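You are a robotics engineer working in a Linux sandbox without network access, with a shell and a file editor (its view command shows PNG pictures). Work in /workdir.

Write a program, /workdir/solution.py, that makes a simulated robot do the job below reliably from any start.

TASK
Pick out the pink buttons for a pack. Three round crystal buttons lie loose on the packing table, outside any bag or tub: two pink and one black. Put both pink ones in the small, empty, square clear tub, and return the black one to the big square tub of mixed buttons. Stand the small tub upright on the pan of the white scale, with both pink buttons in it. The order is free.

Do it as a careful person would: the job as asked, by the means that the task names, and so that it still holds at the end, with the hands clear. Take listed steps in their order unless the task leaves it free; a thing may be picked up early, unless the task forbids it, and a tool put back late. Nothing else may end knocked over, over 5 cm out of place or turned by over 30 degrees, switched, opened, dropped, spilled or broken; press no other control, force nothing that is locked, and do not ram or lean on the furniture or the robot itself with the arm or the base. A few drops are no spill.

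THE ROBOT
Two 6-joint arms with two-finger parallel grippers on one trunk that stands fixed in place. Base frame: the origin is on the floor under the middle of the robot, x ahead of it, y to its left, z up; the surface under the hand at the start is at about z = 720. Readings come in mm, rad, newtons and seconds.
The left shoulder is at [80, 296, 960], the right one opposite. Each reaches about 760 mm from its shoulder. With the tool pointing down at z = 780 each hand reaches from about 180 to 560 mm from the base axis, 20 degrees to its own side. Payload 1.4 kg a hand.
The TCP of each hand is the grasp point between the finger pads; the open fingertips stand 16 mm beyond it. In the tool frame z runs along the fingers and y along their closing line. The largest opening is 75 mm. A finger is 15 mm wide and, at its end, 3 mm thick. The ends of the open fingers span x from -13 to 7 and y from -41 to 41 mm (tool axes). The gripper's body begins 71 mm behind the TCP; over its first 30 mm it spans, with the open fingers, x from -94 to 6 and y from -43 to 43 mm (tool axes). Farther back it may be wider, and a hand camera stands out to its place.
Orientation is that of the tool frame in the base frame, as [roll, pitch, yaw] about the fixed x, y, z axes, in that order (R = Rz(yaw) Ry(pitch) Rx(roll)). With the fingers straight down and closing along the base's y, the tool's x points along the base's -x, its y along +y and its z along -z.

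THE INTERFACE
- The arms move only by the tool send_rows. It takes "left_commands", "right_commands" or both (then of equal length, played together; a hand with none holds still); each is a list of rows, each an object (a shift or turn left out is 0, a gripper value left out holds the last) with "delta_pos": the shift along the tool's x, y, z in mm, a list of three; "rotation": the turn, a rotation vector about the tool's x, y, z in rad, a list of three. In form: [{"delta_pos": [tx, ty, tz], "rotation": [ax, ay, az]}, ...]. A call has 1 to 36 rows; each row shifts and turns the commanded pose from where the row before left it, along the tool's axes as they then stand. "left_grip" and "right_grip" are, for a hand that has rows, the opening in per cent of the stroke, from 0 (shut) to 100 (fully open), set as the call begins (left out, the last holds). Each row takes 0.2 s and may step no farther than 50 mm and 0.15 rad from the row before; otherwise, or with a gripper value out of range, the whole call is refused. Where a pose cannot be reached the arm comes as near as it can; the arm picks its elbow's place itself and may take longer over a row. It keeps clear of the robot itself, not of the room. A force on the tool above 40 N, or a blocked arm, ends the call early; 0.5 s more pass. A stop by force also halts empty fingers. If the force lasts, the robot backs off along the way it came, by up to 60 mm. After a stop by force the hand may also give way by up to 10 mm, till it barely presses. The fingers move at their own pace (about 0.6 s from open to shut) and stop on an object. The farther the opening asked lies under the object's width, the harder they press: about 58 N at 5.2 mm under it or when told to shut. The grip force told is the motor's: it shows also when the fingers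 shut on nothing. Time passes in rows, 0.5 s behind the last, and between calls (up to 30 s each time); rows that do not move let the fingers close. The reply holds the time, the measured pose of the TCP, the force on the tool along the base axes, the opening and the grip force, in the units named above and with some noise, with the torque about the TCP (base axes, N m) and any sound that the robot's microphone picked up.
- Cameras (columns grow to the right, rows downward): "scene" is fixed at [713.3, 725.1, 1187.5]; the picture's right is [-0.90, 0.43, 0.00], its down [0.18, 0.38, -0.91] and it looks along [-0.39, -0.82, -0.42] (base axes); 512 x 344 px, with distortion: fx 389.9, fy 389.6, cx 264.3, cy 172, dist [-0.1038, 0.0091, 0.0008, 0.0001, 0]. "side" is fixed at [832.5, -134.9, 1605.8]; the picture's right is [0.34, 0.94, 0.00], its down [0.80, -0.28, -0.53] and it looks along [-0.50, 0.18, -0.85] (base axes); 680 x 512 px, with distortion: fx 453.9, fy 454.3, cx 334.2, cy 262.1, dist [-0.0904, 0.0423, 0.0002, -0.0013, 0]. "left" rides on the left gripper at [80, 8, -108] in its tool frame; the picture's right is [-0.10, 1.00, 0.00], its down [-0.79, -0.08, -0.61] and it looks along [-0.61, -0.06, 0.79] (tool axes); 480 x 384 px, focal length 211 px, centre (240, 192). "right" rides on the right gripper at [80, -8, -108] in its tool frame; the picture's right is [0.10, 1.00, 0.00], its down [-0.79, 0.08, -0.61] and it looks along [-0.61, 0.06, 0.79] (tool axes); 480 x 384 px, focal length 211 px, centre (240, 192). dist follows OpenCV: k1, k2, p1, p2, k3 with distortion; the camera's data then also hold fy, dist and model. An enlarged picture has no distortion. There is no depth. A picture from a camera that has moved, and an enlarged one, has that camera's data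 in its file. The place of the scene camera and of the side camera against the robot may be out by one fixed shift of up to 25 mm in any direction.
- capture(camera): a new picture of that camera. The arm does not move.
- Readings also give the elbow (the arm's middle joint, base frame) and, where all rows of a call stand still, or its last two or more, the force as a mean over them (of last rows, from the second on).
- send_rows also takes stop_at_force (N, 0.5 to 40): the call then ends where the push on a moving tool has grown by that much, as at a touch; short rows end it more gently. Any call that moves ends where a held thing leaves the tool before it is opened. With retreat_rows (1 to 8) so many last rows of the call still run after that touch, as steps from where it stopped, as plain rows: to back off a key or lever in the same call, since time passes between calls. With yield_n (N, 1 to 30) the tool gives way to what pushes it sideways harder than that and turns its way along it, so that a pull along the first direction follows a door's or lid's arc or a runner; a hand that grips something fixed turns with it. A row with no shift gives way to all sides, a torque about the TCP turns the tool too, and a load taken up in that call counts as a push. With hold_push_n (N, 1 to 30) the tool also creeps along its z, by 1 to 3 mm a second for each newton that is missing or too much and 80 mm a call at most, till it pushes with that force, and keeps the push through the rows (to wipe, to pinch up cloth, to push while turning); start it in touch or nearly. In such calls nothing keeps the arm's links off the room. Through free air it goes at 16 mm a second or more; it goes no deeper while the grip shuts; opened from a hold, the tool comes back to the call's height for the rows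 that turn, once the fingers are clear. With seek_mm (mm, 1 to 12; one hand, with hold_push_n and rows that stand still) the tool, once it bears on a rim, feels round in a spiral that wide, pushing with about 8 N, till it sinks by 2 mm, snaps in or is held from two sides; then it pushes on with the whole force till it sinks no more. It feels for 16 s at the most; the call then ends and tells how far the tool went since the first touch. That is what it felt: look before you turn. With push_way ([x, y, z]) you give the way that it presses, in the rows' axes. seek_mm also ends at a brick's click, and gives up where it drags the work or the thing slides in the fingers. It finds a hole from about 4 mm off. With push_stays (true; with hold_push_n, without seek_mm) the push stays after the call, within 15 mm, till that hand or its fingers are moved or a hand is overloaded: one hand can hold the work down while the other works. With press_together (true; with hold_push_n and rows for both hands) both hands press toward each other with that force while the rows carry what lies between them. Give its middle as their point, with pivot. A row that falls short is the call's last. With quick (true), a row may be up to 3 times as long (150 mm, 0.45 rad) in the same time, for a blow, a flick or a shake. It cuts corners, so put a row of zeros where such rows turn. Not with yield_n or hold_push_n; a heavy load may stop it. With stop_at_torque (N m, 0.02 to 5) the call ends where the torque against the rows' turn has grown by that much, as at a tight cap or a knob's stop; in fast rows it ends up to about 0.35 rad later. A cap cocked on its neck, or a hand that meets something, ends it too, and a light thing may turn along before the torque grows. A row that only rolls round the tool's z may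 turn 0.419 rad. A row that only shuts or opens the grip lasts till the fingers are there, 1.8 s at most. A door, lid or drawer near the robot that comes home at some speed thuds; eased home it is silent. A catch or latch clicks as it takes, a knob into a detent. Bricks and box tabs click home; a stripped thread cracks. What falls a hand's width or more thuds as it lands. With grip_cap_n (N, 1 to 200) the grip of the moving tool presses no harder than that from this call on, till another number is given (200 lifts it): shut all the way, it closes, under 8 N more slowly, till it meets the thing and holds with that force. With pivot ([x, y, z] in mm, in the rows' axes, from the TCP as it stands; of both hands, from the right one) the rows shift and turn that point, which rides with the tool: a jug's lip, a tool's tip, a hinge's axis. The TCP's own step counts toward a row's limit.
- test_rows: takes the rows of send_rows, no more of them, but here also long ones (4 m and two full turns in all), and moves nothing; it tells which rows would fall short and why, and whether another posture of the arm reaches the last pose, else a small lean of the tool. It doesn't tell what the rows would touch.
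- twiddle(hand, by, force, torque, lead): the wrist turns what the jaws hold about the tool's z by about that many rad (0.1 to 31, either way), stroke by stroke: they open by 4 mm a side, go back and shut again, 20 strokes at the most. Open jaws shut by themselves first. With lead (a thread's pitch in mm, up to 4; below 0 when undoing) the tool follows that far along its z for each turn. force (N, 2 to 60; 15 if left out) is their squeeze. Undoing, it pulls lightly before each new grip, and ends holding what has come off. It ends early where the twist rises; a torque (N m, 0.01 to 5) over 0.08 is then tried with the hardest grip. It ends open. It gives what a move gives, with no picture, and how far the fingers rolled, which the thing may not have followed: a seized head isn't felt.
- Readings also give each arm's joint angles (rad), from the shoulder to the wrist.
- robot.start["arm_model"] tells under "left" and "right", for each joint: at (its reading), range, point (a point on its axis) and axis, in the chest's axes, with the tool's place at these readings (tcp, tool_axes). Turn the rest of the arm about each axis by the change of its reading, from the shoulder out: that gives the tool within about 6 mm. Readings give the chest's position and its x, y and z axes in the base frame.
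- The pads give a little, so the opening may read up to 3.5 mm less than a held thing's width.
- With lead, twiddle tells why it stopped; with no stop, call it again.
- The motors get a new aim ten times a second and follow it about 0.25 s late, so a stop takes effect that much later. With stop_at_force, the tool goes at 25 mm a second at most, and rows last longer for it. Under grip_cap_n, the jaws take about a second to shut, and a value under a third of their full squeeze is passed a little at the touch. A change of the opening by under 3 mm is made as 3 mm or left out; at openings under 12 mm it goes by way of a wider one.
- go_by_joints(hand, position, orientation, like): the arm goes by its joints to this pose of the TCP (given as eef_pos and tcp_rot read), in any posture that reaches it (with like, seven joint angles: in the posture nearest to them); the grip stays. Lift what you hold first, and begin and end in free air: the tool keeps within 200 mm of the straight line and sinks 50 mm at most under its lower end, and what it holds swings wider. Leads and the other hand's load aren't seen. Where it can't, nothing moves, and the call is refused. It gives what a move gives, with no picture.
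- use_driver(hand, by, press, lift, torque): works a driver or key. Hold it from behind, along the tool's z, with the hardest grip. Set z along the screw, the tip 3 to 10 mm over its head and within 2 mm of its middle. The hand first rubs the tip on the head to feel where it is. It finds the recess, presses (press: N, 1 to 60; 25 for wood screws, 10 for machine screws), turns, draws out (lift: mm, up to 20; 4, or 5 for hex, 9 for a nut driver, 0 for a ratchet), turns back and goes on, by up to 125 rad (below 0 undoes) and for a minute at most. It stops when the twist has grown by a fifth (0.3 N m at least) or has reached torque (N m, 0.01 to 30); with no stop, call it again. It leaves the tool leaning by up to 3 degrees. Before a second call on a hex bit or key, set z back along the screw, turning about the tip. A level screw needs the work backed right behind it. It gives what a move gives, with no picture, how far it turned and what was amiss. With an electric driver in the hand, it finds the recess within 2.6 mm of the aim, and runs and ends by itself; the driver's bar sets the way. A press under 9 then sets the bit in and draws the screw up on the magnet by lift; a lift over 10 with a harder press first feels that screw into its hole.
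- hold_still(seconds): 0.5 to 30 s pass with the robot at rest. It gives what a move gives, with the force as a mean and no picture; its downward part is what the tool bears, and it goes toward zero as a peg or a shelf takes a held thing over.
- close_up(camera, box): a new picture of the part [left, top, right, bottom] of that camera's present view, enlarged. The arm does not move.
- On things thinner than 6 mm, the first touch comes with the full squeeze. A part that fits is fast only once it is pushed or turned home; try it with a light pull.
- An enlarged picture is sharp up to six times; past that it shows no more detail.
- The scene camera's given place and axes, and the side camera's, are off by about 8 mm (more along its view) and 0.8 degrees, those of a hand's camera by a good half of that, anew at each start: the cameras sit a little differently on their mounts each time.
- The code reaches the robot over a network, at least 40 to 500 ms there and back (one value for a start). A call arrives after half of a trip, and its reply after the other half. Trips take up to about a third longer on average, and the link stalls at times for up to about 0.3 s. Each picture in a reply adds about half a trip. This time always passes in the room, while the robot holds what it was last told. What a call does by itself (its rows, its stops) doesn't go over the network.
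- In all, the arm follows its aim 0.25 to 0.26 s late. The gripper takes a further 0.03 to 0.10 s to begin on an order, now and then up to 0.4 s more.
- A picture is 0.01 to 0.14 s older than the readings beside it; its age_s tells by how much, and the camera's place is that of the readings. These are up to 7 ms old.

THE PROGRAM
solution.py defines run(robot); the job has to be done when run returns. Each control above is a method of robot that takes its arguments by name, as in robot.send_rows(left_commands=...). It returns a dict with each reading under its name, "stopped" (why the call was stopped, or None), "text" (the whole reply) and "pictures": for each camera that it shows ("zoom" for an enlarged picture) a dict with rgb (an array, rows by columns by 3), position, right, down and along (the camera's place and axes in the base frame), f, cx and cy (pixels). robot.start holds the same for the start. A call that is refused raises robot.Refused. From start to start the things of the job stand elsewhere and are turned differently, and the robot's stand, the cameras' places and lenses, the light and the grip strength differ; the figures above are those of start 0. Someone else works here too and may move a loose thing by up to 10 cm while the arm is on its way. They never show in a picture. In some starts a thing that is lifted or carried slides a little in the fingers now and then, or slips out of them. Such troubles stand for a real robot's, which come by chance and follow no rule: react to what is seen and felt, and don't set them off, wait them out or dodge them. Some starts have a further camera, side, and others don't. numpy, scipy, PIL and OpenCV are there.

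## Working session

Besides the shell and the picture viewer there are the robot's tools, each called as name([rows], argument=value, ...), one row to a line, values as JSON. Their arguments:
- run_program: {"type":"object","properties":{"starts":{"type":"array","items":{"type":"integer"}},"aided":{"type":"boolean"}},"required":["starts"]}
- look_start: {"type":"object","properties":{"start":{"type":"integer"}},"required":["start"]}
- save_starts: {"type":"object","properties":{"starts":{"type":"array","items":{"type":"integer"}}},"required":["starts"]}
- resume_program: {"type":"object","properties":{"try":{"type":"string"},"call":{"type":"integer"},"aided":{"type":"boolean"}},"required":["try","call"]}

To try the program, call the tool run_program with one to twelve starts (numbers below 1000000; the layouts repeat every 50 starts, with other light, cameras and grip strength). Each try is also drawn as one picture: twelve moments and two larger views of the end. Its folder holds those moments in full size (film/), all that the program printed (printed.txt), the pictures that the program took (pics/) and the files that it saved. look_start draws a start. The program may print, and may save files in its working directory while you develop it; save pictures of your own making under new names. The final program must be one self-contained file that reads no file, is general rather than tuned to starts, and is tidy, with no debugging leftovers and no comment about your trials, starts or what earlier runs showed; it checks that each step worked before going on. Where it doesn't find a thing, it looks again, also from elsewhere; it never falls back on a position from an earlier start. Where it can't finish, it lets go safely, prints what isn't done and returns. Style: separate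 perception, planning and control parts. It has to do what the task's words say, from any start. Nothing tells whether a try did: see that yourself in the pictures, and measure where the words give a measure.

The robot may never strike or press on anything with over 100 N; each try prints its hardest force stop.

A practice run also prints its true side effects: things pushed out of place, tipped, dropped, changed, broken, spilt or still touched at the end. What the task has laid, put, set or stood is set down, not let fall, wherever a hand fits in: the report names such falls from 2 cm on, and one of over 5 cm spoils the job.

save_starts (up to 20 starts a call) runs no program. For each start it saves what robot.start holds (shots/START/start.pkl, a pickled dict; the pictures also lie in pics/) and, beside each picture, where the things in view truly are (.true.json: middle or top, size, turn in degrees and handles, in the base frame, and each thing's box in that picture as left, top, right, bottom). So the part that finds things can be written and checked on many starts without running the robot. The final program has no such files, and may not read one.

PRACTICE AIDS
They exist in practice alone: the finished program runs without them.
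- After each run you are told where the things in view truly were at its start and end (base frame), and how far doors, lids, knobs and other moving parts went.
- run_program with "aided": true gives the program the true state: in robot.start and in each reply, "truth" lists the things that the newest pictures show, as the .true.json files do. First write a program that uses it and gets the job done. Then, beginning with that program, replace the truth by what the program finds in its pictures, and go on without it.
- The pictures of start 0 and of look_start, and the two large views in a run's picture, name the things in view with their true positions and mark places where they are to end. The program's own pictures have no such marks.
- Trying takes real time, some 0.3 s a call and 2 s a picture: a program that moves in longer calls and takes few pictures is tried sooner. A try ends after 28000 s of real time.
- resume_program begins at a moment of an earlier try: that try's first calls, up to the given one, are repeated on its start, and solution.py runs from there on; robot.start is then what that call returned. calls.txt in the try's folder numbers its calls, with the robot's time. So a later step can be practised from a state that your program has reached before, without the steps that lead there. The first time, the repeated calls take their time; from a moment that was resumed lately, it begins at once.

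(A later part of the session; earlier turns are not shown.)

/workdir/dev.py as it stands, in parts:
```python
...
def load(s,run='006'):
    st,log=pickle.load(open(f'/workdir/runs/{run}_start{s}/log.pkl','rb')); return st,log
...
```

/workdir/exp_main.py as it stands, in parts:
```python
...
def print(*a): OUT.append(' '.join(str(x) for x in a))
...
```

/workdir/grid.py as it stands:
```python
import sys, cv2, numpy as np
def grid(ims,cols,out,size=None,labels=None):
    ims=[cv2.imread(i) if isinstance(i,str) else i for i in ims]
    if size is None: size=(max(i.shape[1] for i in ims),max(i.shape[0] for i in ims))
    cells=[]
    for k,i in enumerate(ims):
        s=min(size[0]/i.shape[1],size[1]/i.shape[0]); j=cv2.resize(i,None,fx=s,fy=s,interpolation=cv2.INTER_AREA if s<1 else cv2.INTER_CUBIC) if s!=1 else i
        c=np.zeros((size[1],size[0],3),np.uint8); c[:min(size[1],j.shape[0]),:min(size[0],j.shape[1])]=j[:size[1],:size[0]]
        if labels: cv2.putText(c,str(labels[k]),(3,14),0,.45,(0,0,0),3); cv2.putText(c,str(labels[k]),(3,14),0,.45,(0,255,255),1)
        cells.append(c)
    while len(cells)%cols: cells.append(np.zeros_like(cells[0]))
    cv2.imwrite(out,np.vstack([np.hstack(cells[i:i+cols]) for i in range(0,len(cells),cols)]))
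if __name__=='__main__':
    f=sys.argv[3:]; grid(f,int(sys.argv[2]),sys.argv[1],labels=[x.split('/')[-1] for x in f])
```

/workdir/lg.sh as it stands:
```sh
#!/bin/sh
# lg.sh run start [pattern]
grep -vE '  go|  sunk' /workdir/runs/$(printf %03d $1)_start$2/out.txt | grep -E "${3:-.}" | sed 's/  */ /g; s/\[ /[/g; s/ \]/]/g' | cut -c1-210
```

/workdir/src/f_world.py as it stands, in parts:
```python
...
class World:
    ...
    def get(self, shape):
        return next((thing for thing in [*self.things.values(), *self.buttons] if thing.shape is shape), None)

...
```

View /workdir/runs/016_start9/film.png

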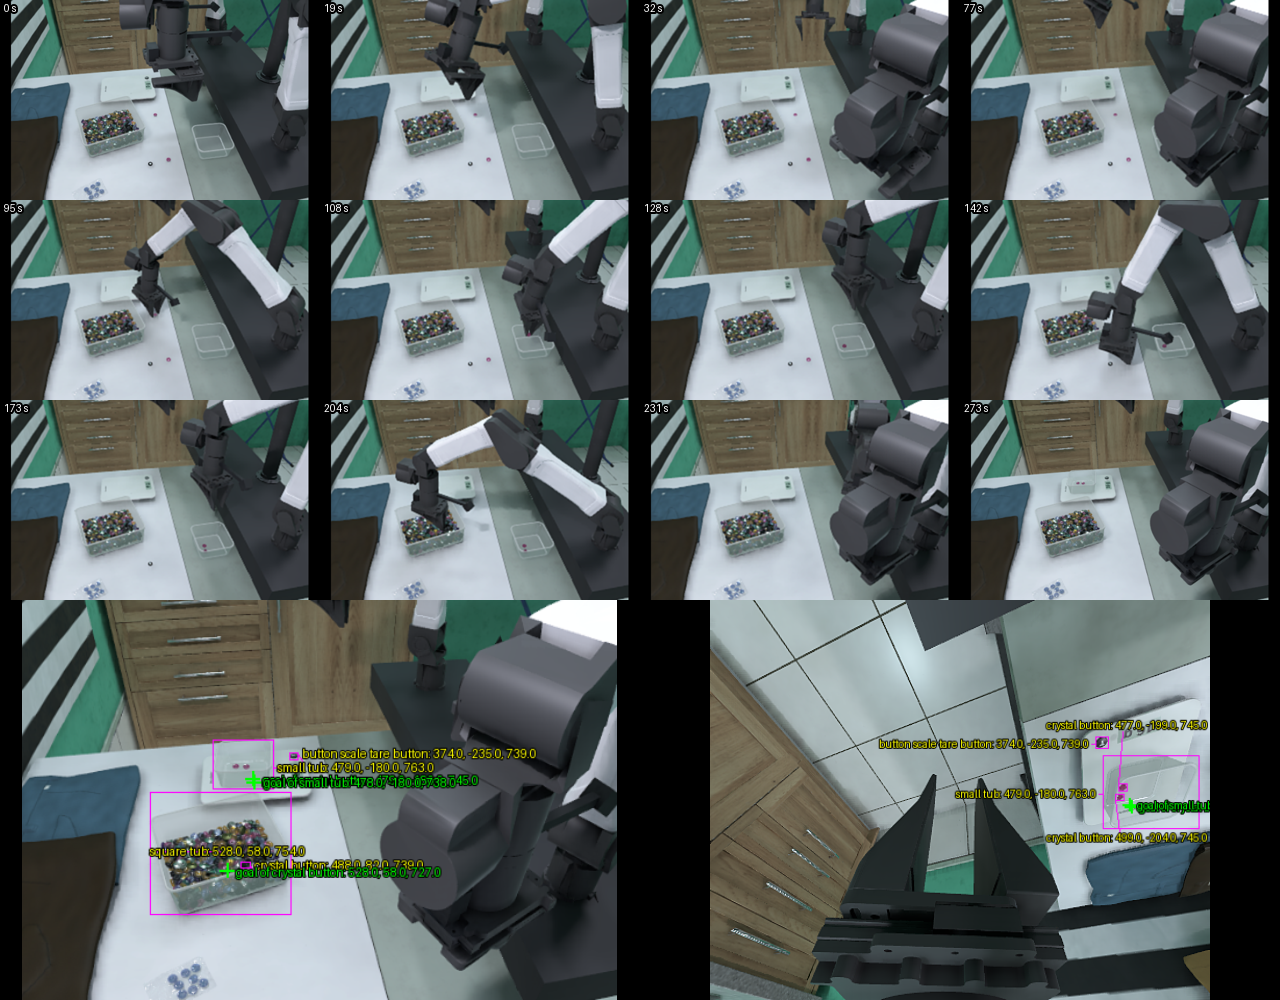

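```bash
cd /workdir; ./lg.sh 16 9 'straddle|set_down|grip|lower|SETBACK|MOVED|TRUEBUTTON|TEXT|sight' | cut -c1-260; grep -n -B14 -A8 'set_down' runs/016_start9/out.txt | tail -30 | cut -c1-200
```

```text
[0] grip side=l asked=[75.] width=75.10
[1] TRUEBUTTON at=[352.0, 204.0, 723.0]
[1] TRUEBUTTON at=[366.0, -8.0, 723.0]
[1] TRUEBUTTON at=[409.0, 212.0, 723.0]
[25] grip side=r asked=[75.] width=75.10
[51] grip side=l asked=[28.] width=27.00
[55] sight view=16 thing=pink button ok=True at=[368.6 -3.3 720.] moved=[-0.4 -1.2 0.] turned=0.00
[57] sight view=17 thing=pink button ok=True at=[368.5 -4.1 720.] moved=[-0.1 -0.7 0.] turned=0.00
[70] lower touched=True off=[-0.1 2. 25.4 0.3 -0.3 -0.3]
[71] straddle view=18 corner=[-3.6 6.7 7.5] floor=727.45 ahead=3.81 aside=-0.58 window=[-0.3 12.] size=0.98 score=0.90 angles=[0.3 -0.3 -0.3] tilt=7.73
[72] TRUEBUTTON at=[365.0, -9.0, 723.0]
[72] grip side=l asked=[0.] width=13.20
[77] sight view=19 thing=small tub ok=True at=[209.9 175.3 720.] moved=[1. 0.2 0.] turned=-0.38
[89] lower touched=True off=[-0.4 -1.2 15.8 0.4 0.1 -0.3]
[89] set_down corner=[21.5 3.1 6.8] opening=13.20
[90] grip side=l asked=[24.] width=24.00
[90] grip side=l asked=[24.] width=24.00
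[95] sight view=20 thing=small tub ok=True at=[210.4 174.8 720.] moved=[0.5 -0.5 0.] turned=-0.13
[96] grip side=l asked=[28.] width=28.10
[99] sight view=21 thing=pink button ok=True at=[352.9 209.3 720.] moved=[0.5 -0.1 0.] turned=0.00
[101] sight view=22 thing=pink button ok=True at=[353.2 209.2 720.] moved=[0.2 -0.1 0.] turned=0.00
[114] lower touched=True off=[-2.2 1.1 20.1 0.1 -0.7 -0.2]
[115] straddle view=23 corner=[-7.9 2.9 2.1] floor=722.13 ahead=7.97 aside=-1.19 window=[-0.3 12.] size=0.96 score=0.88 angles=[0.1 -0.7 -0.2] tilt=7.29
[116] TRUEBUTTON at=[353.0, 205.0, 723.0]
[116] grip side=l asked=[0.] width=13.20
[120] sight view=24 thing=small tub ok=True at=[210.7 174.9 720.] moved=[-0.1 0.2 0.] turned=-0.09
[131] lower touched=True off=[0.7 0.4 15. 0.3 -0.2 0.]
[131] set_down corner=[22.6 28.8 6.] opening=13.20
[132] grip side=l asked=[24.] width=24.00
[132] grip side=l asked=[24.] width=24.00
[137] sight view=25 thing=small tub ok=True at=[210.7 174.6 720.] moved=[-0. -0.3 0.] turned=0.12
[138] grip side=l asked=[28.] width=28.10
[141] sight view=26 thing=black button ok=True at=[410.1 217.3 720.] moved=[0.1 0.2 0.] turned=0.00
[143] sight view=27 thing=black button ok=True at=[410.1 217.5 720.] moved=[-0. 0.1 0.] turned=0.00
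[157] lower touched=True off=[0.2 0.1 18.3 0. -0.4 -0.]
[158] straddle view=28 corner=[-5.6 1.4 0.3] floor=720.32 ahead=5.22 aside=-0.71 window=[-0.3 12.] size=0.92 score=0.90 angles=[0. -0.4 -0.] tilt=7.58
[159] grip side=l asked=[0.] width=12.70
[163] sight view=29 thing=big tub ok=True at=[529.6 64.4 720.] moved=[-0.8 -0.1 0.] turned=-0.01
[174] lower touched=False off=[0. -0.8 -0.7 -0.1 0.2 0.]
[174] set_down corner=[35.9 37.2 16.3] opening=12.70
[175] grip side=l asked=[24.] width=23.50
[175] grip side=l asked=[24.] width=23.50
[180] sight view=30 thing=big tub ok=True at=[529.3 64.9 720.] moved=[-0.3 0.5 0.] turned=0.05
[181] grip side=r asked=[26.] width=25.90
[185] sight view=31 thing=scale ok=True at=[467. -174.7 720.] moved=[-0.2 -0. 0.] turned=-0.13
[188] sight view=32 thing=small tub ok=True at=[210.6 175.5 720.] moved=[0.5 0.7 0.] turned=0.28
[190] sight view=33 thing=small tub ok=True at=[210.4 174.7 720.] moved=[-0.2 -0.8 0.] turned=-0.06
[195] grip side=r asked=[0. 15.] width=2.40
[197] MOVED name=small tub since=196 was=[212.0, 172.0, 746.0] now=[211.0, 167.0, 760.0] yaw=[-90. -90.]
[198] MOVED name=small tub since=197 was=[211.0, 167.0, 760.0] now=[214.0, 174.0, 768.0] yaw=[-90. -90.]
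[200] MOVED name=small tub since=199 was=[214.0, 174.0, 768.0] now=[474.0, -176.0, 798.0] yaw=[-90. 176.]
[201] MOVED name=small tub since=200 was=[474.0, -176.0, 798.0] now=[479.0, -177.0, 790.0] yaw=[176. 176.]
[216] lower touched=True off=[-1.1 0.2 23.8 -0.2 -0.3 -0.1]
[218] grip side=r asked=[26.] width=26.50
[223] sight view=39 thing=small tub ok=True at=[484.3 -172.9 738.] moved=[-1.4 0.3 0.] turned=-0.13
[226] sight view=40 thing=scale ok=True at=[467. -174.2 720.] moved=[-0.2 -0.2 0.] turned=-0.05
[226] grip side=l asked=[24.] width=23.50
[226] grip side=r asked=[26.] width=26.50
138-[132]   go side=l n=1 to=[235.9 197.9 754.9 -83.7   5.8   0.4] d=12.00 miss_before=[ 2.8 -0.1  2.2  0.1 -0.2  0.4]
139-[133]   go side=l n=1 to=[234.5 205.4 830.  -83.7   5.8   0.4] d=78.02 miss_before=[ 0.3 -0.2 -2.5  0.4  0.2  0.3]
140-[134]   go side=l n=1 to=[210.2 176.7 907.4 -69.6   0.    0. ] d=85.90 miss_before=[-1.6 -0.  -0.3 -0.1 -0.1 -0. ]
141-[137] sight view=25 thing=small tub ok=True at=[210.7 174.6 720. ] moved=[-0.  -0.3  0. ] turned=0.12
142-[137] packed view=25 places=[[19.3 -2.7  5. ] [22.5 20.5  5. ]]
143-[138] grip side=l asked=[28.] width=28.10
--
181-[166]   go side=l n=1 to=[488.5  87.  770.1 -26.6   6.    0. ] d=4.22 miss_before=[-1.6  1.7 -2.1  0.2 -0.5  0. ]
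182-[167]   sunk sunk=0.89 missed=0.00 limit=15.96
183-[168]   sunk sunk=3.69 missed=2.61 limit=15.96
184-[168]   go side=l n=1 to=[488.5  87.  765.5 -26.6   6.    0. ] d=4.24 miss_before=[ 2.  -1.3 -1.1  0.   0.5 -0.1]
185-[169]   sunk sunk=5.67 missed=0.00 limit=15.96
186-[169]   go side=l n=1 to=[488.5  87.  759.9 -26.6   6.    0. ] d=3.58 miss_before=[-0.7  0.2 -2.2 -0.3 -0.   0.6]
187-[170]   sunk sunk=1.22 missed=0.00 limit=15.96
188-[171]   sunk sunk=2.94 missed=2.28 limit=15.96
189-[171]   go side=l n=1 to=[488.5  87.  755.7 -26.6   6.    0. ] d=3.77 miss_before=[ 1.1  0.8 -0.7  0.1  0.2 -0.1]
190-[172]   sunk sunk=3.41 missed=0.00 limit=15.96
191-[172]   go side=l n=1 to=[488.5  87.  752.6 -26.6   6.    0. ] d=3.25 miss_before=[ 0.6 -0.5  0.1 -0.1  0.   0.2]
192-[173]   sunk sunk=0.97 missed=0.00 limit=15.96
193-[174]   sunk sunk=1.92 missed=2.19 limit=15.96
194-[174] lower touched=False off=[ 0.  -0.8 -0.7 -0.1  0.2  0. ]
195:[174] set_down corner=[35.9 37.2 16.3] opening=12.70
196-[175] grip side=l asked=[24.] width=23.50
197-[175] grip side=l asked=[24.] width=23.50
198-[175]   go side=l n=1 to=[488.3  86.7 763.2 -26.5   6.1  -0.1] d=12.00 miss_before=[-0.2 -0.3 -1.4  0.1  0.1 -0.1]
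199-[176]   go side=l n=1 to=[482.   90.  830.  -26.5   6.1  -0.1] d=76.46 miss_before=[-3.   2.1 -9.6 -0.1 -0.8 -0. ]
200-[177]   go side=l n=1 to=[487.5  97.3 944.4 -36.6  10.    0. ] d=114.78 miss_before=[-0.  -0.2 -0.   0.3 -0.4 -0.1]
201-[180] sight view=30 thing=big tub ok=True at=[529.3  64.9 720. ] moved=[-0.3  0.5  0. ] turned=0.05
202-[181] grip side=r asked=[26.] width=25.90
203-[181]   go side=l n=1 to=[250. 430. 980.  25.   0.   0.] d=413.88 miss_before=[ 3.2 -2.9  9.   0.2  1.6  0.3]
```

```bash
cd /workdir; python - <<'E'
import pickle
s,V=pickle.load(open('runs/016_start9/views.pkl','rb'))
for v in V[-14:]:
    print(v['call'],[(k,t[0],t[1]['centre'],t[1]['yaw'],t[1].get('foot_top_z')) for k,t in v['truth'].items() if k.startswith('crystal') and t[0]>=v['call']-1])
E
tail -50 runs/016_start9/calls.txt | cut -c1-200
```

```text
143 [('crystal button[409.0, 212.0, 723.0]', 143, [409.0, 212.0, 723.0], -121.0, [720.0, 725.0]), ('crystal button[229.0, 170.0, 727.0]', 143, [229.0, 170.0, 727.0], 163.0, [724.0, 729.0]), ('crystal button[232.0, 192.0, 727.0]', 143, [232.0, 192.0, 727.0], 110.0, [724.0, 729.0])]
158 [('crystal button[409.0, 212.0, 723.0]', 158, [409.0, 212.0, 723.0], -121.0, [720.0, 725.0]), ('crystal button[229.0, 170.0, 727.0]', 158, [229.0, 170.0, 727.0], 163.0, [724.0, 729.0]), ('crystal button[232.0, 192.0, 727.0]', 158, [232.0, 192.0, 727.0], 110.0, [724.0, 729.0])]
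163 [('crystal button[229.0, 170.0, 727.0]', 163, [229.0, 170.0, 727.0], 163.0, [724.0, 729.0]), ('crystal button[232.0, 192.0, 727.0]', 163, [232.0, 192.0, 727.0], 110.0, [724.0, 729.0]), ('crystal button[484.0, 85.0, 814.0]', 163, [484.0, 85.0, 814.0], -134.0, [811.0, 817.0])]
180 [('crystal button[229.0, 170.0, 727.0]', 180, [229.0, 170.0, 727.0], 163.0, [724.0, 729.0]), ('crystal button[232.0, 192.0, 727.0]', 180, [232.0, 192.0, 727.0], 110.0, [724.0, 729.0]), ('crystal button[490.0, 82.0, 739.0]', 180, [490.0, 82.0, 739.0], -129.0, [734.0, 744.0])]
185 [('crystal button[473.0, 534.0, 727.0]', 185, [473.0, 534.0, 727.0], -24.0, [724.0, 730.0]), ('crystal button[229.0, 170.0, 727.0]', 185, [229.0, 170.0, 727.0], 163.0, [724.0, 729.0]), ('crystal button[232.0, 192.0, 727.0]', 185, [232.0, 192.0, 727.0], 110.0, [724.0, 729.0]), ('crystal button[490.0, 82.0, 739.0]', 185, [490.0, 82.0, 739.0], -136.0, [734.0, 744.0])]
188 [('crystal button[473.0, 534.0, 727.0]', 188, [473.0, 534.0, 727.0], -24.0, [724.0, 730.0]), ('crystal button[229.0, 170.0, 727.0]', 188, [229.0, 170.0, 727.0], 163.0, [724.0, 729.0]), ('crystal button[232.0, 192.0, 727.0]', 188, [232.0, 192.0, 727.0], 110.0, [724.0, 729.0]), ('crystal button[490.0, 82.0, 739.0]', 188, [490.0, 82.0, 739.0], -136.0, [734.0, 744.0])]
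190 [('crystal button[473.0, 534.0, 727.0]', 190, [473.0, 534.0, 727.0], -24.0, [724.0, 730.0]), ('crystal button[229.0, 170.0, 727.0]', 190, [229.0, 170.0, 727.0], 163.0, [724.0, 729.0]), ('crystal button[232.0, 192.0, 727.0]', 190, [232.0, 192.0, 727.0], 110.0, [724.0, 729.0]), ('crystal button[490.0, 82.0, 739.0]', 190, [490.0, 82.0, 739.0], -136.0, [734.0, 744.0])]
194 [('crystal button[229.0, 170.0, 727.0]', 194, [229.0, 170.0, 727.0], 163.0, [724.0, 729.0]), ('crystal button[232.0, 192.0, 727.0]', 194, [232.0, 192.0, 727.0], 110.0, [724.0, 729.0]), ('crystal button[490.0, 82.0, 739.0]', 194, [490.0, 82.0, 739.0], -136.0, [734.0, 744.0])]
196 [('crystal button[490.0, 82.0, 739.0]', 196, [490.0, 82.0, 739.0], -136.0, [734.0, 744.0]), ('crystal button[235.0, 193.0, 727.0]', 196, [235.0, 193.0, 727.0], 107.0, [725.0, 730.0]), ('crystal button[232.0, 171.0, 727.0]', 196, [232.0, 171.0, 727.0], 159.0, [725.0, 730.0])]
199 [('crystal button[490.0, 82.0, 739.0]', 199, [490.0, 82.0, 739.0], -136.0, [734.0, 744.0]), ('crystal button[237.0, 195.0, 750.0]', 199, [237.0, 195.0, 750.0], 107.0, [747.0, 753.0]), ('crystal button[234.0, 173.0, 750.0]', 199, [234.0, 173.0, 750.0], 159.0, [747.0, 753.0])]
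202 [('crystal button[473.0, 534.0, 727.0]', 202, [473.0, 534.0, 727.0], -24.0, [724.0, 730.0]), ('crystal button[490.0, 82.0, 739.0]', 202, [490.0, 82.0, 739.0], -144.0, [734.0, 743.0]), ('crystal button[499.0, -200.0, 772.0]', 202, [499.0, -200.0, 772.0], 13.0, [769.0, 775.0]), ('crystal button[477.0, -196.0, 772.0]', 202, [477.0, -196.0, 772.0], 65.0, [769.0, 775.0])]
217 [('crystal button[473.0, 534.0, 727.0]', 217, [473.0, 534.0, 727.0], -24.0, [724.0, 730.0]), ('crystal button[489.0, 82.0, 739.0]', 217, [489.0, 82.0, 739.0], -149.0, [736.0, 742.0]), ('crystal button[499.0, -204.0, 745.0]', 217, [499.0, -204.0, 745.0], 13.0, [742.0, 748.0]), ('crystal button[477.0, -199.0, 745.0]', 217, [477.0, -199.0, 745.0], 65.0, [742.0, 748.0])]
223 [('crystal button[473.0, 534.0, 727.0]', 223, [473.0, 534.0, 727.0], -24.0, [724.0, 730.0]), ('crystal button[488.0, 82.0, 739.0]', 223, [488.0, 82.0, 739.0], -151.0, [735.0, 744.0]), ('crystal button[499.0, -204.0, 745.0]', 223, [499.0, -204.0, 745.0], 13.0, [742.0, 747.0]), ('crystal button[477.0, -199.0, 745.0]', 223, [477.0, -199.0, 745.0], 65.0, [742.0, 747.0])]
226 [('crystal button[473.0, 534.0, 727.0]', 226, [473.0, 534.0, 727.0], -24.0, [724.0, 730.0]), ('crystal button[488.0, 82.0, 739.0]', 226, [488.0, 82.0, 739.0], -153.0, [735.0, 743.0]), ('crystal button[499.0, -204.0, 745.0]', 226, [499.0, -204.0, 745.0], 13.0, [742.0, 747.0]), ('crystal button[477.0, -199.0, 745.0]', 226, [477.0, -199.0, 745.0], 65.0, [742.0, 747.0])]
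178 215.6 s send_rows
179 215.7 s close_up
180 215.8 s close_up
181 220.5 s send_rows
182 223.8 s send_rows
183 226.5 s send_rows
184 226.6 s close_up
185 226.8 s close_up
186 230.7 s send_rows
187 230.8 s close_up
188 230.9 s close_up
189 233.5 s send_rows
190 233.6 s close_up
191 234.9 s send_rows
192 235.7 s send_rows
193 237.3 s send_rows
194 237.4 s close_up
195 240.3 s send_rows
196 240.4 s close_up
197 241.7 s send_rows
198 242.5 s send_rows
199 242.6 s close_up
200 249.6 s send_rows
201 250.4 s send_rows
202 250.5 s close_up
203 251.3 s send_rows
204 252.3 s send_rows
205 253.1 s send_rows
206 254.1 s send_rows
207 254.9 s send_rows
208 255.9 s send_rows
209 256.7 s send_rows
210 257.5 s send_rows
211 258.3 s send_rows
212 259.1 s send_rows
213 259.9 s send_rows
214 260.8 s send_rows
215 261.6 s send_rows
216 262.4 s send_rows
217 262.5 s close_up
218 263.8 s send_rows
219 264.8 s send_rows
220 266.0 s send_rows
221 267.5 s send_rows
222 267.6 s close_up
223 267.7 s close_up
224 269.3 s send_rows
225 269.4 s close_up
226 269.5 s close_up
227 272.7 s send_rows
```

```bash
cd /workdir; cat > t28.py <<'E'
import pickle,glob,sys,numpy as np
for d in sorted(glob.glob('runs/01[3-9]_start*')):
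    try: s,V=pickle.load(open(d+'/views.pkl','rb'))
    except Exception as e: continue
    seq=[]
    for v in V:
        T=v['truth']
        if 'square tub' not in T: continue
        c=np.array(T['square tub'][1]['centre'])
        for k,t in T.items():
            if k.startswith('crystal') and t[0]>=v['call']-1 and np.hypot(*(np.array(t[1]['centre'])-c)[:2])<80 and t[1]['centre'][2]<750:
                e=(tuple(int(x) for x in t[1]['centre']),int(t[1]['yaw']),int(np.diff(t[1]['foot_top_z'])[0]))
                if not seq or seq[-1][1:]!=e: seq.append((v['call'],)+e)
    print(d[5:],' '.join(f'{a}:{b}/{c}/{e}' for a,b,c,e in seq).replace(', ',','))
E
python t28.py
```

```text
013_start12 181:(594,118,731)/119/14 186:(594,118,731)/118/14 195:(594,118,731)/117/14 197:(594,118,731)/118/14 201:(594,118,731)/119/14
013_start22 
013_start27 194:(601,187,730)/-78/15 199:(601,188,730)/-76/17 202:(601,187,730)/-71/19 204:(601,187,730)/-70/19 209:(601,187,730)/-69/20 217:(601,188,730)/-68/20 239:(601,187,730)/-69/20 245:(601,187,730)/-73/20 248:(601,187,730)/-72/20
013_start31 195:(568,128,736)/-121/14 200:(568,128,736)/-128/15 211:(568,128,736)/-125/15 214:(568,128,736)/-133/16 217:(568,128,736)/-128/16 217:(568,128,735)/-128/16 238:(568,127,736)/-162/18
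013_start32 504:(559,90,727)/-170/5
013_start36 189:(632,113,730)/-136/21 194:(632,112,731)/-138/20
013_start37 199:(611,20,733)/139/14 204:(611,20,733)/142/14 221:(611,20,733)/143/14
013_start38 198:(483,119,731)/165/20 203:(482,118,731)/-179/18 214:(482,118,731)/-179/19 219:(483,118,730)/-178/19 238:(483,118,730)/-175/18 243:(483,118,730)/-174/18 246:(483,118,730)/-175/18
015_start1 216:(458,94,740)/-126/17 221:(458,93,740)/-124/18 232:(458,93,740)/-119/20 234:(458,93,740)/-118/20 237:(458,93,740)/-114/20 240:(501,76,740)/-86/19 252:(501,75,740)/-65/18 258:(500,75,740)/-48/17 261:(500,75,740)/-47/18
015_start18 201:(598,141,736)/-33/16 201:(598,142,736)/-36/16 206:(599,142,736)/-88/19 209:(599,142,736)/-99/19 209:(599,142,735)/-98/19 211:(599,142,736)/-111/17 218:(599,142,735)/-118/18 220:(599,142,735)/-114/20 220:(599,143,735)/-114/20 225:(599,142,735)/-108/20 227:(599,142,735)/-97/19 241:(599,142,735)/-66/17 247:(599,142,735)/-62/16 250:(599,142,735)/-58/16
015_start21 844:(487,131,739)/102/12 849:(488,131,739)/84/13 852:(487,131,739)/76/14 854:(487,131,739)/68/15 857:(487,131,739)/60/15 859:(487,131,739)/53/15 862:(487,131,739)/46/15 865:(489,131,739)/34/15
015_start32 176:(559,89,735)/92/16 181:(560,89,735)/89/17 196:(560,89,736)/86/18 196:(559,89,736)/85/18 210:(559,89,736)/56/18 216:(559,90,736)/50/18 219:(559,90,736)/49/18
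015_start33 266:(523,100,733)/117/19 271:(523,99,733)/133/20 294:(522,99,732)/137/20
015_start37 190:(633,13,742)/-158/13 190:(633,12,741)/-158/14 195:(633,11,741)/-172/16 211:(633,10,740)/-179/15
015_start8 184:(595,76,745)/143/15 189:(595,76,745)/-154/16 189:(596,76,745)/-154/16 192:(595,76,745)/-138/16 194:(596,76,745)/-129/14 199:(595,76,745)/-117/12 201:(595,76,745)/-106/14 204:(595,76,745)/-96/16 207:(595,76,745)/-78/16 222:(596,76,745)/-28/12 228:(595,76,745)/-11/13 231:(595,76,745)/-6/13 231:(595,75,745)/-5/13
015_start9 214:(491,76,736)/-164/18 219:(491,75,736)/-162/18 222:(491,75,736)/-164/18 225:(491,75,736)/-167/18 227:(491,75,736)/-170/18 243:(491,75,736)/-176/18 258:(491,75,736)/-175/18 264:(491,75,736)/-172/18
016_start1 239:(454,103,741)/-129/16 244:(452,104,740)/-125/16 247:(452,104,740)/-112/16 249:(452,104,740)/-103/18 254:(452,104,740)/-88/18 256:(452,104,740)/-81/19 259:(452,104,740)/-75/18 262:(452,104,740)/-76/19 276:(452,104,740)/-45/16 282:(452,104,740)/-36/16
016_start21 183:(496,135,738)/122/15 188:(497,137,738)/118/16 191:(497,136,738)/116/16 206:(496,136,738)/106/16 219:(496,137,738)/102/17 219:(496,137,737)/102/17 225:(496,137,738)/102/17
016_start27 244:(601,173,740)/-28/20 249:(601,173,740)/-39/20 252:(601,173,740)/-42/20 252:(601,172,740)/-43/20 254:(600,172,740)/-46/20 259:(600,172,740)/-52/18 261:(600,172,740)/-53/18 264:(600,172,740)/-54/18 267:(600,172,740)/-53/15 282:(601,172,740)/-96/18 282:(600,172,740)/-96/18 288:(601,172,740)/163/18 288:(600,172,740)/158/19 291:(600,172,740)/137/20
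016_start28 183:(474,34,738)/90/13 188:(474,34,737)/90/11 191:(475,34,737)/91/11 193:(475,35,737)/92/9 193:(474,35,737)/92/10 199:(475,34,737)/95/8 206:(474,34,737)/97/8
016_start33 199:(524,111,738)/65/19 204:(524,110,738)/64/17 226:(524,111,737)/59/17 239:(526,111,737)/53/15 245:(526,111,737)/51/16 248:(525,111,737)/50/16
016_start9 180:(490,82,739)/-129/10 185:(490,82,739)/-136/10 202:(490,82,739)/-144/9 217:(489,82,739)/-149/6 223:(488,82,739)/-151/9 226:(488,82,739)/-153/8
```

```bash
cd /workdir; python sv.py 16 9 29 30 33 34 >/dev/null 2>&1; ls -la v/a.png; python - <<'E'
import json,glob
f=sorted(glob.glob('/workdir/shots/9/*.true.json')+glob.glob('/workdir/shots/9/pics/*.true.json'))
print(f)
j=json.load(open(f[0]))
for t in (j if isinstance(j,list) else j.get('things',j)):
    if 'lilac' not in t['name']: print(t)
E
```

```text
-rw-r--r-- 1 agent agent 741863 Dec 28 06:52 v/a.png
['/workdir/shots/9/pics/000_left.true.json', '/workdir/shots/9/pics/000_right.true.json', '/workdir/shots/9/pics/000_scene.true.json', '/workdir/shots/9/pics/000_side.true.json']
{'name': 'crystal button', 'centre': [352.0, 204.0, 723.0], 'size': [14.0, 14.0, 5.0], 'yaw': 174.0, 'tilt': 0, 'foot_top_z': [720.0, 725.0], 'box': [228, 106, 235, 114]}
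{'name': 'small tub', 'centre': [208.0, 172.0, 745.0], 'size': [110.0, 110.0, 50.0], 'yaw': -91.0, 'tilt': 0, 'foot_top_z': [720.0, 770.0], 'box': [154, 0, 243, 59]}
{'name': 'crystal button', 'centre': [366.0, -8.0, 723.0], 'size': [14.0, 14.0, 5.0], 'yaw': -172.0, 'tilt': 0, 'foot_top_z': [720.0, 725.0], 'box': [121, 116, 128, 123]}
{'name': 'button scale pan', 'top': [478.0, -180.0, 738.0], 'size': [146.0, 140.0], 'yaw': -90.0}
{'name': 'crystal button', 'centre': [409.0, 212.0, 723.0], 'size': [14.0, 14.0, 5.0], 'yaw': -121.0, 'tilt': 0, 'foot_top_z': [720.0, 725.0], 'box': [233, 136, 240, 142]}
{'name': 'square tub', 'centre': [528.0, 58.0, 754.0], 'size': [183.0, 195.0, 68.0], 'yaw': -75.0, 'tilt': 0, 'foot_top_z': [720.0, 788.0], 'box': [105, 145, 220, 232]}
{'name': 'button scale tare button', 'centre': [374.0, -235.0, 739.0], 'handles': [[374.0, -235.0, 741.0]], 'moves': 'slides', 'axis': [0.0, 0.0, -1.0], 'now': -0.0, 'shut_open': [0.0, 2.0], 'box': [5, 123, 16, 132]}
{'name': 'button scale', 'centre': [460.0, -180.0, 729.0], 'size': [170.0, 220.0, 18.0], 'yaw': -90.0, 'tilt': 0, 'foot_top_z': [720.0, 738.0], 'box': [0, 113, 115, 203]}
{'name': 'small zip bag', 'centre': [584.0, 287.0, 724.0], 'corners': [[637.0, 278.0, 722.0], [612.0, 332.0, 721.0], [532.0, 296.0, 725.0], [556.0, 242.0, 725.0]], 'top_z': 731.0, 'own_corners': [[532.0, 296.0, 725.0], [556.0, 242.0, 725.0], [637.0, 278.0, 722.0], [612.0, 332.0, 721.0]], 'lies_open': 1.0, 'box': [252, 190, 286, 219]}
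```

View /workdir/v/a.png

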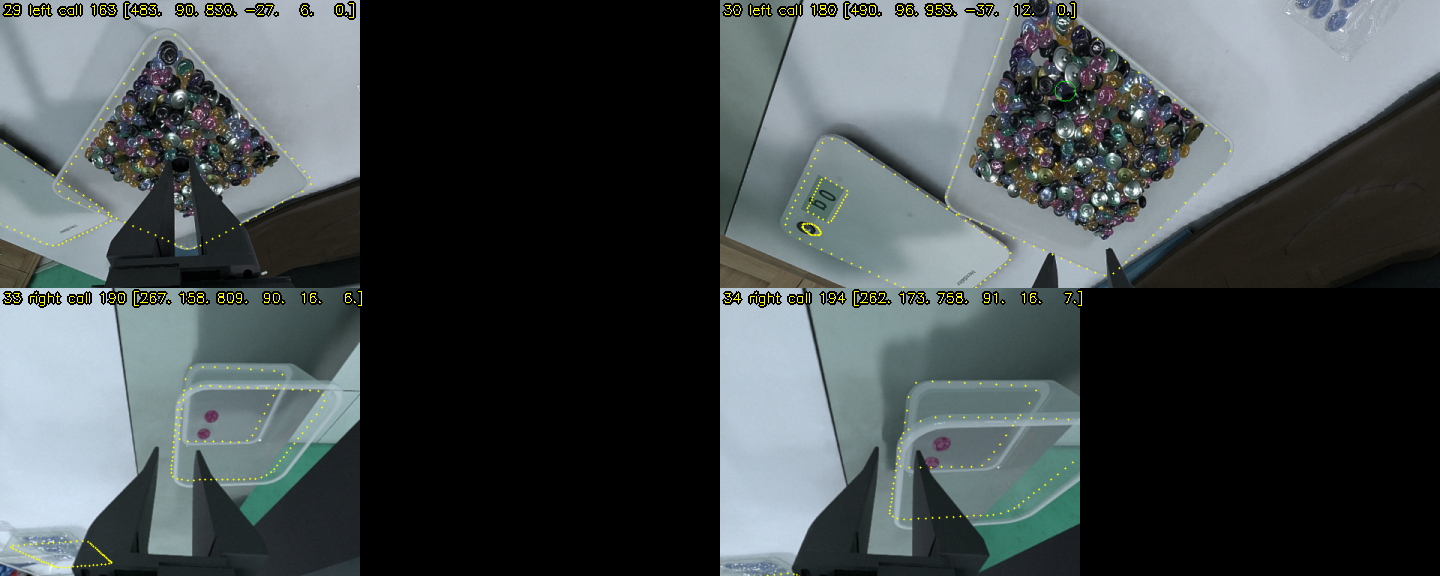

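```bash
cd /workdir; cat > solution.py <<'E'
def run(robot):
    for i in range(24):
        r = robot.close_up(camera="scene", box=[130, 150, 230, 230])
        for t in r.get("truth") or []:
            if t["name"] == "crystal button" and t["centre"][1] > 0 and t["centre"][1] < 150:
                print(round(r["time_s"], 1) if "time_s" in r else i, t["centre"], t["yaw"], t["tilt"], end=" | ")
E
```

```text
(no output)
```

resume_program(try="016_start9", call=227, aided=true)

```text
start 9: the program ran to its end; ended at 276 s after 24 calls; force stops 0; side effects: none; picture: runs/017_start9/film.png
truly, at the start (base frame, mm): crystal button middle [352.0, 204.0, 723.0], turned 174.0 degrees; small tub middle [208.0, 172.0, 745.0], turned -91.0 degrees; crystal button middle [366.0, -8.0, 723.0], turned -172.0 degrees; button scale pan top [478.0, -180.0, 738.0], turned -90.0 degrees; crystal button middle [409.0, 212.0, 723.0], turned -121.0 degrees; square tub middle [528.0, 58.0, 754.0], turned -75.0 degrees; button scale tare button middle [374.0, -235.0, 739.0], slid to -0.0 (shut 0.0, open 2.0); button scale middle [460.0, -180.0, 729.0], turned -90.0 degrees; lilac crystal button middle [552.0, 287.0, 723.0], turned -6.0 degrees; lilac crystal button middle [564.0, 262.0, 723.0], turned 26.0 degrees; lilac crystal button middle [566.0, 280.0, 723.0], turned 5.0 degrees; lilac crystal button middle [567.0, 297.0, 723.0], turned -76.0 degrees; lilac crystal button middle [578.0, 268.0, 723.0], turned 86.0 degrees; small zip bag middle [584.0, 287.0, 724.0], its own corners [[532.0, 296.0, 725.0], [556.0, 242.0, 725.0], [637.0, 278.0, 722.0], [612.0, 332.0, 721.0]], 100% lying open; lilac crystal button middle [581.0, 301.0, 723.0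], turned -36.0 degrees; lilac crystal button middle [586.0, 287.0, 723.0], turned -86.0 degrees
truly, at the end (base frame, mm): crystal button middle [499.0, -204.0, 745.0], turned 13.0 degrees; small tub middle [479.0, -180.0, 763.0], turned 176.0 degrees; crystal button middle [477.0, -199.0, 745.0], turned 65.0 degrees; button scale pan top [478.0, -180.0, 738.0], turned -90.0 degrees; crystal button middle [488.0, 82.0, 739.0], turned -159.0 degrees; square tub middle [528.0, 58.0, 754.0], turned -75.0 degrees; button scale tare button middle [374.0, -235.0, 739.0], slid to -0.0 (shut 0.0, open 2.0); lilac crystal button middle [474.0, 499.0, 728.0], turned 55.0 degrees; crystal button middle [473.0, 534.0, 727.0], turned -24.0 degrees; lilac crystal button middle [488.0, 500.0, 730.0], turned 84.0 degrees; narrow zip bag of seven lilac buttons middle [504.0, 488.0, 735.0], its own corners [[457.0, 511.0, 730.0], [460.0, 459.0, 729.0], [553.0, 464.0, 738.0], [549.0, 517.0, 739.0]], 100% lying open; lilac crystal button middle [501.0, 495.0, 732.0], turned -43.0 degrees; narrow zip bag of lilac buttons and one blue middle [508.0, 488.0, 727.0], its own corners [[556.0, 464.0, 729.0], [553.0, 517.0, 729.0], [460.0, 512.0, 726.0], [463.0, 459.0, 725.0]], 100% lying open; narrow zip bag of eight lilac buttons middle [500.0, 542.0, 734.0], its own corners [[547.0, 518.0, 728.0], [544.0, 571.0, 729.0], [452.0, 566.0, 738.0], [455.0, 513.0, 737.0]], 100% lying open; lilac crystal button middle [499.0, 544.0, 733.0], turned -33.0 degrees; lilac crystal button middle [472.0, 584.0, 728.0], turned -72.0 degrees
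truly, parts that move: button scale tare button slides from 0 (shut) to 2 (open) mm: -0 at the start, -0 to -0 on the way, -0 at the end
0 [488.0, 82.0, 739.0] -156.0 11 | 1 [488.0, 82.0, 739.0] -156.0 12 | 2 [488.0, 82.0, 739.0] -156.0 11 | 3 [488.0, 82.0, 739.0] -156.0 11 | 4 [488.0, 82.0, 739.0] -156.0 12 | 5 [488.0, 82.0, 739.0] -156.0 11 | 6 [488.0, 82.0, 739.0] -157.0 12 | 7 [488.0, 82.0, 739.0] -157.0 11 | 8 [488.0, 82.0, 739.0] -157.0 11 | 9 [488.0, 82.0, 739.0] -157.0 12 | 10 [488.0, 82.0, 739.0] -157.0 11 | 11 [488.0, 82.0, 739.0] -157.0 11 | 12 [488.0, 82.0, 739.0] -157.0 12 | 13 [488.0, 82.0, 739.0] -157.0 11 | 14 [488.0, 82.0, 739.0] -158.0 12 | 15 [488.0, 82.0, 739.0] -158.0 11 | 16 [488.0, 82.0, 739.0] -158.0 11 | 17 [488.0, 82.0, 739.0] -158.0 12 | 18 [488.0, 82.0, 739.0] -158.0 12 | 19 [488.0, 82.0, 739.0] -158.0 12 | 20 [488.0, 82.0, 739.0] -158.0 12 | 21 [488.0, 82.0, 739.0] -158.0 12 | 22 [488.0, 82.0, 739.0] -159.0 12 | 23 [488.0, 82.0, 739.0] -159.0 12 |
```

```bash
cd /workdir; cat > solution.py <<'E'
def run(robot):
    pass
E
```

```text
(no output)
```

resume_program(try="016_start9", call=227)

```text
start 9: the program ran to its end; ended at 273 s after 0 calls; force stops 0; side effects: stock black does not stay where it was left; picture: runs/018_start9/film.png
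truly, at the start (base frame, mm): crystal button middle [352.0, 204.0, 723.0], turned 174.0 degrees; small tub middle [208.0, 172.0, 745.0], turned -91.0 degrees; crystal button middle [366.0, -8.0, 723.0], turned -172.0 degrees; button scale pan top [478.0, -180.0, 738.0], turned -90.0 degrees; crystal button middle [409.0, 212.0, 723.0], turned -121.0 degrees; square tub middle [528.0, 58.0, 754.0], turned -75.0 degrees; button scale tare button middle [374.0, -235.0, 739.0], slid to -0.0 (shut 0.0, open 2.0); button scale middle [460.0, -180.0, 729.0], turned -90.0 degrees; lilac crystal button middle [552.0, 287.0, 723.0], turned -6.0 degrees; lilac crystal button middle [564.0, 262.0, 723.0], turned 26.0 degrees; lilac crystal button middle [566.0, 280.0, 723.0], turned 5.0 degrees; lilac crystal button middle [567.0, 297.0, 723.0], turned -76.0 degrees; lilac crystal button middle [578.0, 268.0, 723.0], turned 86.0 degrees; small zip bag middle [584.0, 287.0, 724.0], its own corners [[532.0, 296.0, 725.0], [556.0, 242.0, 725.0], [637.0, 278.0, 722.0], [612.0, 332.0, 721.0]], 100% lying open; lilac crystal button middle [581.0, 301.0, 723.0], turned -36.0 degrees; lilac crystal button middle [586.0, 287.0, 723.0], turned -86.0 degrees
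truly, at the end (base frame, mm): crystal button middle [499.0, -204.0, 745.0], turned 13.0 degrees; small tub middle [479.0, -180.0, 763.0], turned 176.0 degrees; crystal button middle [477.0, -199.0, 745.0], turned 65.0 degrees; button scale pan top [478.0, -180.0, 738.0], turned -90.0 degrees; crystal button middle [488.0, 82.0, 739.0], turned -156.0 degrees; square tub middle [528.0, 58.0, 754.0], turned -75.0 degrees; button scale tare button middle [374.0, -235.0, 739.0], slid to -0.0 (shut 0.0, open 2.0); narrow zip bag of seven lilac buttons middle [504.0, 488.0, 735.0], its own corners [[457.0, 511.0, 730.0], [460.0, 459.0, 729.0], [553.0, 464.0, 738.0], [549.0, 517.0, 739.0]], 100% lying open; narrow zip bag of lilac buttons and one blue middle [508.0, 488.0, 727.0], its own corners [[556.0, 464.0, 729.0], [553.0, 517.0, 729.0], [460.0, 512.0, 726.0], [463.0, 459.0, 725.0]], 100% lying open; narrow zip bag of eight lilac buttons middle [500.0, 542.0, 734.0], its own corners [[547.0, 518.0, 728.0], [544.0, 571.0, 729.0], [452.0, 566.0, 738.0], [455.0, 513.0, 737.0]], 100% lying open; oblong tub middle [502.0, 543.0, 745.0], turned -87.0 degrees; narrow zip bag of blue buttons middle [503.0, 543.0, 727.0], its own corners [[455.0, 566.0, 729.0], [458.0, 514.0, 729.0], [551.0, 519.0, 726.0], [548.0, 572.0, 726.0]], 100% lying open; narrow zip bag of lilac buttons and one teal middle [502.0, 598.0, 734.0], its own corners [[455.0, 621.0, 729.0], [458.0, 569.0, 730.0], [550.0, 574.0, 737.0], [547.0, 627.0, 737.0]], 100% lying open; narrow zip bag of blue and lilac buttons middle [501.0, 597.0, 727.0], its own corners [[549.0, 573.0, 730.0], [546.0, 626.0, 728.0], [453.0, 621.0, 726.0], [456.0, 568.0, 726.0]], 100% lying open; narrow zip bag middle [581.0, 425.0, 722.0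], its own corners [[541.0, 455.0, 721.0], [537.0, 401.0, 722.0], [617.0, 395.0, 723.0], [621.0, 450.0, 721.0]], 100% lying open; button scale middle [460.0, -180.0, 729.0], turned -90.0 degrees
truly, parts that move: button scale tare button slides from 0 (shut) to 2 (open) mm: -0 at the start, -0 to -0 on the way, -0 at the end
```

```bash
cd /workdir; cat > solution.py <<'E'
def run(robot):
    r = robot.close_up(camera="scene", box=[130, 150, 230, 230])
    last = None
    for i in range(110):
        r = robot.hold_still(seconds=0.5)
        for t in r.get("truth") or []:
            if t["name"] == "crystal button" and t["centre"][1] > 0 and t["centre"][1] < 150:
                if t["centre"] != last: print(t["centre"], end=" ")
                last = t["centre"]
                print(f'{r["time_s"]:.0f}:' * (i % 10 == 0) + f'{t["tilt"]}', end=" ")
E
```

```text
(no output)
```

resume_program(try="016_start9", call=227, aided=true)

```text
start 9: the program ran to its end; ended at 394 s after 111 calls; force stops 0; side effects: none; picture: runs/019_start9/film.png
truly, at the start (base frame, mm): crystal button middle [352.0, 204.0, 723.0], turned 174.0 degrees; small tub middle [208.0, 172.0, 745.0], turned -91.0 degrees; crystal button middle [366.0, -8.0, 723.0], turned -172.0 degrees; button scale pan top [478.0, -180.0, 738.0], turned -90.0 degrees; crystal button middle [409.0, 212.0, 723.0], turned -121.0 degrees; square tub middle [528.0, 58.0, 754.0], turned -75.0 degrees; button scale tare button middle [374.0, -235.0, 739.0], slid to -0.0 (shut 0.0, open 2.0); button scale middle [460.0, -180.0, 729.0], turned -90.0 degrees; lilac crystal button middle [552.0, 287.0, 723.0], turned -6.0 degrees; lilac crystal button middle [564.0, 262.0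, 723.0], turned 26.0 degrees; lilac crystal button middle [566.0, 280.0, 723.0], turned 5.0 degrees; lilac crystal button middle [567.0, 297.0, 723.0], turned -76.0 degrees; lilac crystal button middle [578.0, 268.0, 723.0], turned 86.0 degrees; small zip bag middle [584.0, 287.0, 724.0], its own corners [[532.0, 296.0, 725.0], [556.0, 242.0, 725.0], [637.0, 278.0, 722.0], [612.0, 332.0, 721.0]], 100% lying open; lilac crystal button middle [581.0, 301.0, 723.0], turned -36.0 degrees; lilac crystal button middle [586.0, 287.0, 723.0], turned -86.0 degrees
truly, at the end (base frame, mm): crystal button middle [499.0, -204.0, 745.0], turned 13.0 degrees; small tub middle [479.0, -180.0, 763.0], turned 176.0 degrees; crystal button middle [477.0, -199.0, 745.0], turned 65.0 degrees; button scale pan top [478.0, -180.0, 738.0], turned -90.0 degrees; crystal button middle [483.0, 75.0, 738.0], turned -124.0 degrees; square tub middle [528.0, 58.0, 754.0], turned -75.0 degrees; button scale tare button middle [374.0, -235.0, 739.0], slid to -0.0 (shut 0.0, open 2.0); narrow zip bag of seven lilac buttons middle [504.0, 488.0, 735.0], its own corners [[457.0, 511.0, 730.0], [460.0, 459.0, 729.0], [553.0, 464.0, 738.0], [549.0, 517.0, 739.0]], 100% lying open; narrow zip bag of lilac buttons and one blue middle [508.0, 488.0, 727.0], its own corners [[556.0, 464.0, 729.0], [553.0, 517.0, 729.0], [460.0, 512.0, 726.0], [463.0, 459.0, 725.0]], 100% lying open; narrow zip bag of eight lilac buttons middle [500.0, 542.0, 734.0], its own corners [[547.0, 518.0, 728.0], [544.0, 571.0, 729.0], [452.0, 566.0, 738.0], [455.0, 513.0, 737.0]], 100% lying open; oblong tub middle [502.0, 543.0, 745.0], turned -87.0 degrees; narrow zip bag of blue buttons middle [503.0, 543.0, 727.0], its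 own corners [[455.0, 566.0, 729.0], [458.0, 514.0, 729.0], [551.0, 519.0, 726.0], [548.0, 572.0, 726.0]], 100% lying open; narrow zip bag of lilac buttons and one teal middle [502.0, 598.0, 734.0], its own corners [[455.0, 621.0, 729.0], [458.0, 569.0, 730.0], [550.0, 574.0, 737.0], [547.0, 627.0, 737.0]], 100% lying open; narrow zip bag of blue and lilac buttons middle [501.0, 597.0, 727.0], its own corners [[549.0, 573.0, 730.0], [546.0, 626.0, 728.0], [453.0, 621.0, 726.0], [456.0, 568.0, 726.0]], 100% lying open; narrow zip bag middle [581.0, 425.0, 722.0], its own corners [[541.0, 455.0, 721.0], [537.0, 401.0, 722.0], [617.0, 395.0, 723.0], [621.0, 450.0, 721.0]], 100% lying open; button scale middle [460.0, -180.0, 729.0], turned -90.0 degrees
truly, parts that move: button scale tare button slides from 0 (shut) to 2 (open) mm: -0 at the start, -0 to -0 on the way, -0 at the end
[488.0, 82.0, 739.0] 274:11 12 12 [488.0, 81.0, 739.0] 12 [487.0, 81.0, 739.0] 11 10 10 9 [487.0, 80.0, 739.0] 11 13 285:17 21 [486.0, 80.0, 739.0] 24 [487.0, 80.0, 738.0] 23 [486.0, 80.0, 738.0] 24 [486.0, 79.0, 738.0] 25 25 26 26 26 296:26 26 [486.0, 80.0, 738.0] 27 27 28 28 27 28 28 28 307:29 29 29 29 [486.0, 79.0, 738.0] 29 29 [485.0, 79.0, 738.0] 28 [486.0, 79.0, 738.0] 28 28 26 318:26 26 26 [486.0, 79.0, 740.0] 28 [486.0, 78.0, 738.0] 28 [486.0, 79.0, 738.0] 27 [486.0, 78.0, 738.0] 27 26 26 26 [486.0, 79.0, 738.0] 329:25 [486.0, 78.0, 739.0] 26 [486.0, 78.0, 738.0] 23 [486.0, 79.0, 738.0] 25 [486.0, 78.0, 738.0] 26 26 26 [485.0, 78.0, 738.0] 26 26 25 340:25 24 [486.0, 78.0, 738.0] 24 23 24 24 24 24 24 24 [486.0, 78.0, 739.0] 351:25 [486.0, 78.0, 738.0] 25 [486.0, 78.0, 739.0] 24 [486.0, 78.0, 738.0] 25 [484.0, 76.0, 738.0] 8 9 [484.0, 76.0, 739.0] 10 [484.0, 76.0, 738.0] 9 10 10 362:10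 11 [484.0, 75.0, 738.0] 13 18 22 [483.0, 75.0, 738.0] 28 26 26 25 27 373:27 27 25 25 27 26 25 25 25 25 384:26 26 25 25 26 26 25 25 24 26
```

```bash
cd /workdir; ./lg.sh 13 32 'set_down|grip|lower|SETBACK|TEXT|straddle' | tail -42 | cut -c1-190; for s in 12 27 31 36 37 38; do echo $s; ./lg.sh 13 $s 'set_down' | tail -1; done
```

```text
[338] straddle view=46 corner=[0.4 -0.1 10.9] floor=730.90 ahead=24.79 aside=1.81 window=[-4.6 3.9] size=0.86 score=0.22 angles=[0. -0.7 0.] tilt=-28.71
[338] SETBACK why=the pink button does not show between the fingers
[338] grip side=l asked=[28.] width=27.00
[339] grip side=r asked=[75.] width=74.90
[339] grip side=l asked=[28.] width=27.00
[359] lower touched=True off=[-0.4 0.1 30.1 0.3 -0.5 -0.1]
[360] straddle view=50 corner=[-0.1 0.1 12.1] floor=732.10 ahead=0.14 aside=-0.53 window=[-4.6 3.9] size=0.86 score=0.35 angles=[0.3 -0.5 -0.1] tilt=-28.53
[360] SETBACK why=the pink button does not show between the fingers
[360] grip side=l asked=[28.] width=27.00
[361] grip side=r asked=[75.] width=74.90
[361] grip side=l asked=[28.] width=27.00
[379] lower touched=True off=[0.1 -0.1 30.7 0.2 -0.4 -0.]
[380] straddle view=54 corner=[0.4 -0.2 12.7] floor=732.73 ahead=-1.83 aside=0.21 window=[-4.6 3.9] size=0.96 score=0.97 angles=[0.2 -0.4 -0.] tilt=-28.40
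[381] grip side=l asked=[0.] width=13.00
[402] lower touched=True off=[1.3 -3. 16.1 -0.2 0.7 0.2]
[402] set_down corner=[11.9 0.6 8.1] opening=13.00
[403] grip side=l asked=[24.] width=24.20
[403] grip side=l asked=[24.] width=24.20
[409] grip side=l asked=[28.] width=28.10
[426] lower touched=True off=[0.4 0. 22.5 -0. -0. -0.1]
[427] straddle view=60 corner=[-2.3 5.3 4.5] floor=724.46 ahead=2.73 aside=-0.09 window=[-0.4 12.] size=0.92 score=0.84 angles=[-0. -0. -0.1] tilt=7.97
[428] grip side=l asked=[0.] width=13.00
[443] SETBACK why=the left arm was stopped: stopped in row 1 (left hand): the held thing left the tool; the commanded pose is now the measured one
[456] lower touched=True off=[-1.6 0.4 20.9 0.1 -0.4 -0.4]
[457] grip side=l asked=[28.] width=27.60
[462] SETBACK why=the black button has not arrived in the big tub
[462] grip side=l asked=[28.] width=27.60
[462] grip side=r asked=[75.] width=74.90
[462] grip side=l asked=[28.] width=27.60
[480] lower touched=True off=[-0.3 1.2 20.5 0.2 -0.2 -0.1]
[481] straddle view=65 corner=[-2.6 6.6 2.5] floor=722.51 ahead=4.79 aside=0.11 window=[-0.3 12.] size=0.88 score=0.75 angles=[0.2 -0.2 -0.1] tilt=7.78
[482] grip side=l asked=[0.] width=12.70
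[498] lower touched=True off=[0.4 -0.2 16.1 0. 0.2 0.]
[498] set_down corner=[1.4 36.3 8.] opening=12.50
[499] grip side=l asked=[24.] width=23.40
[499] grip side=l asked=[24.] width=23.40
[505] grip side=r asked=[26.] width=26.00
[520] grip side=r asked=[0. 15.] width=2.60
[541] lower touched=True off=[-0.1 1. 33.2 -0.1 0.1 0.]
[543] grip side=r asked=[26.] width=25.70
[550] grip side=l asked=[24.] width=23.70
[550] grip side=r asked=[26.] width=25.70
12
[175] set_down corner=[33.6 -64.4 6.7] opening=12.70
27
[188] set_down corner=[33.3 37.1 4.7] opening=13.20
31
[189] set_down corner=[-35.6 65.2 14.6] opening=12.80
36
[183] set_down corner=[31.8 -33.4 6.9] opening=12.40
37
[193] set_down corner=[30.8 -62.7 7.5] opening=13.30
38
[192] set_down corner=[-37.7 2.5 6.4] opening=12.90
```

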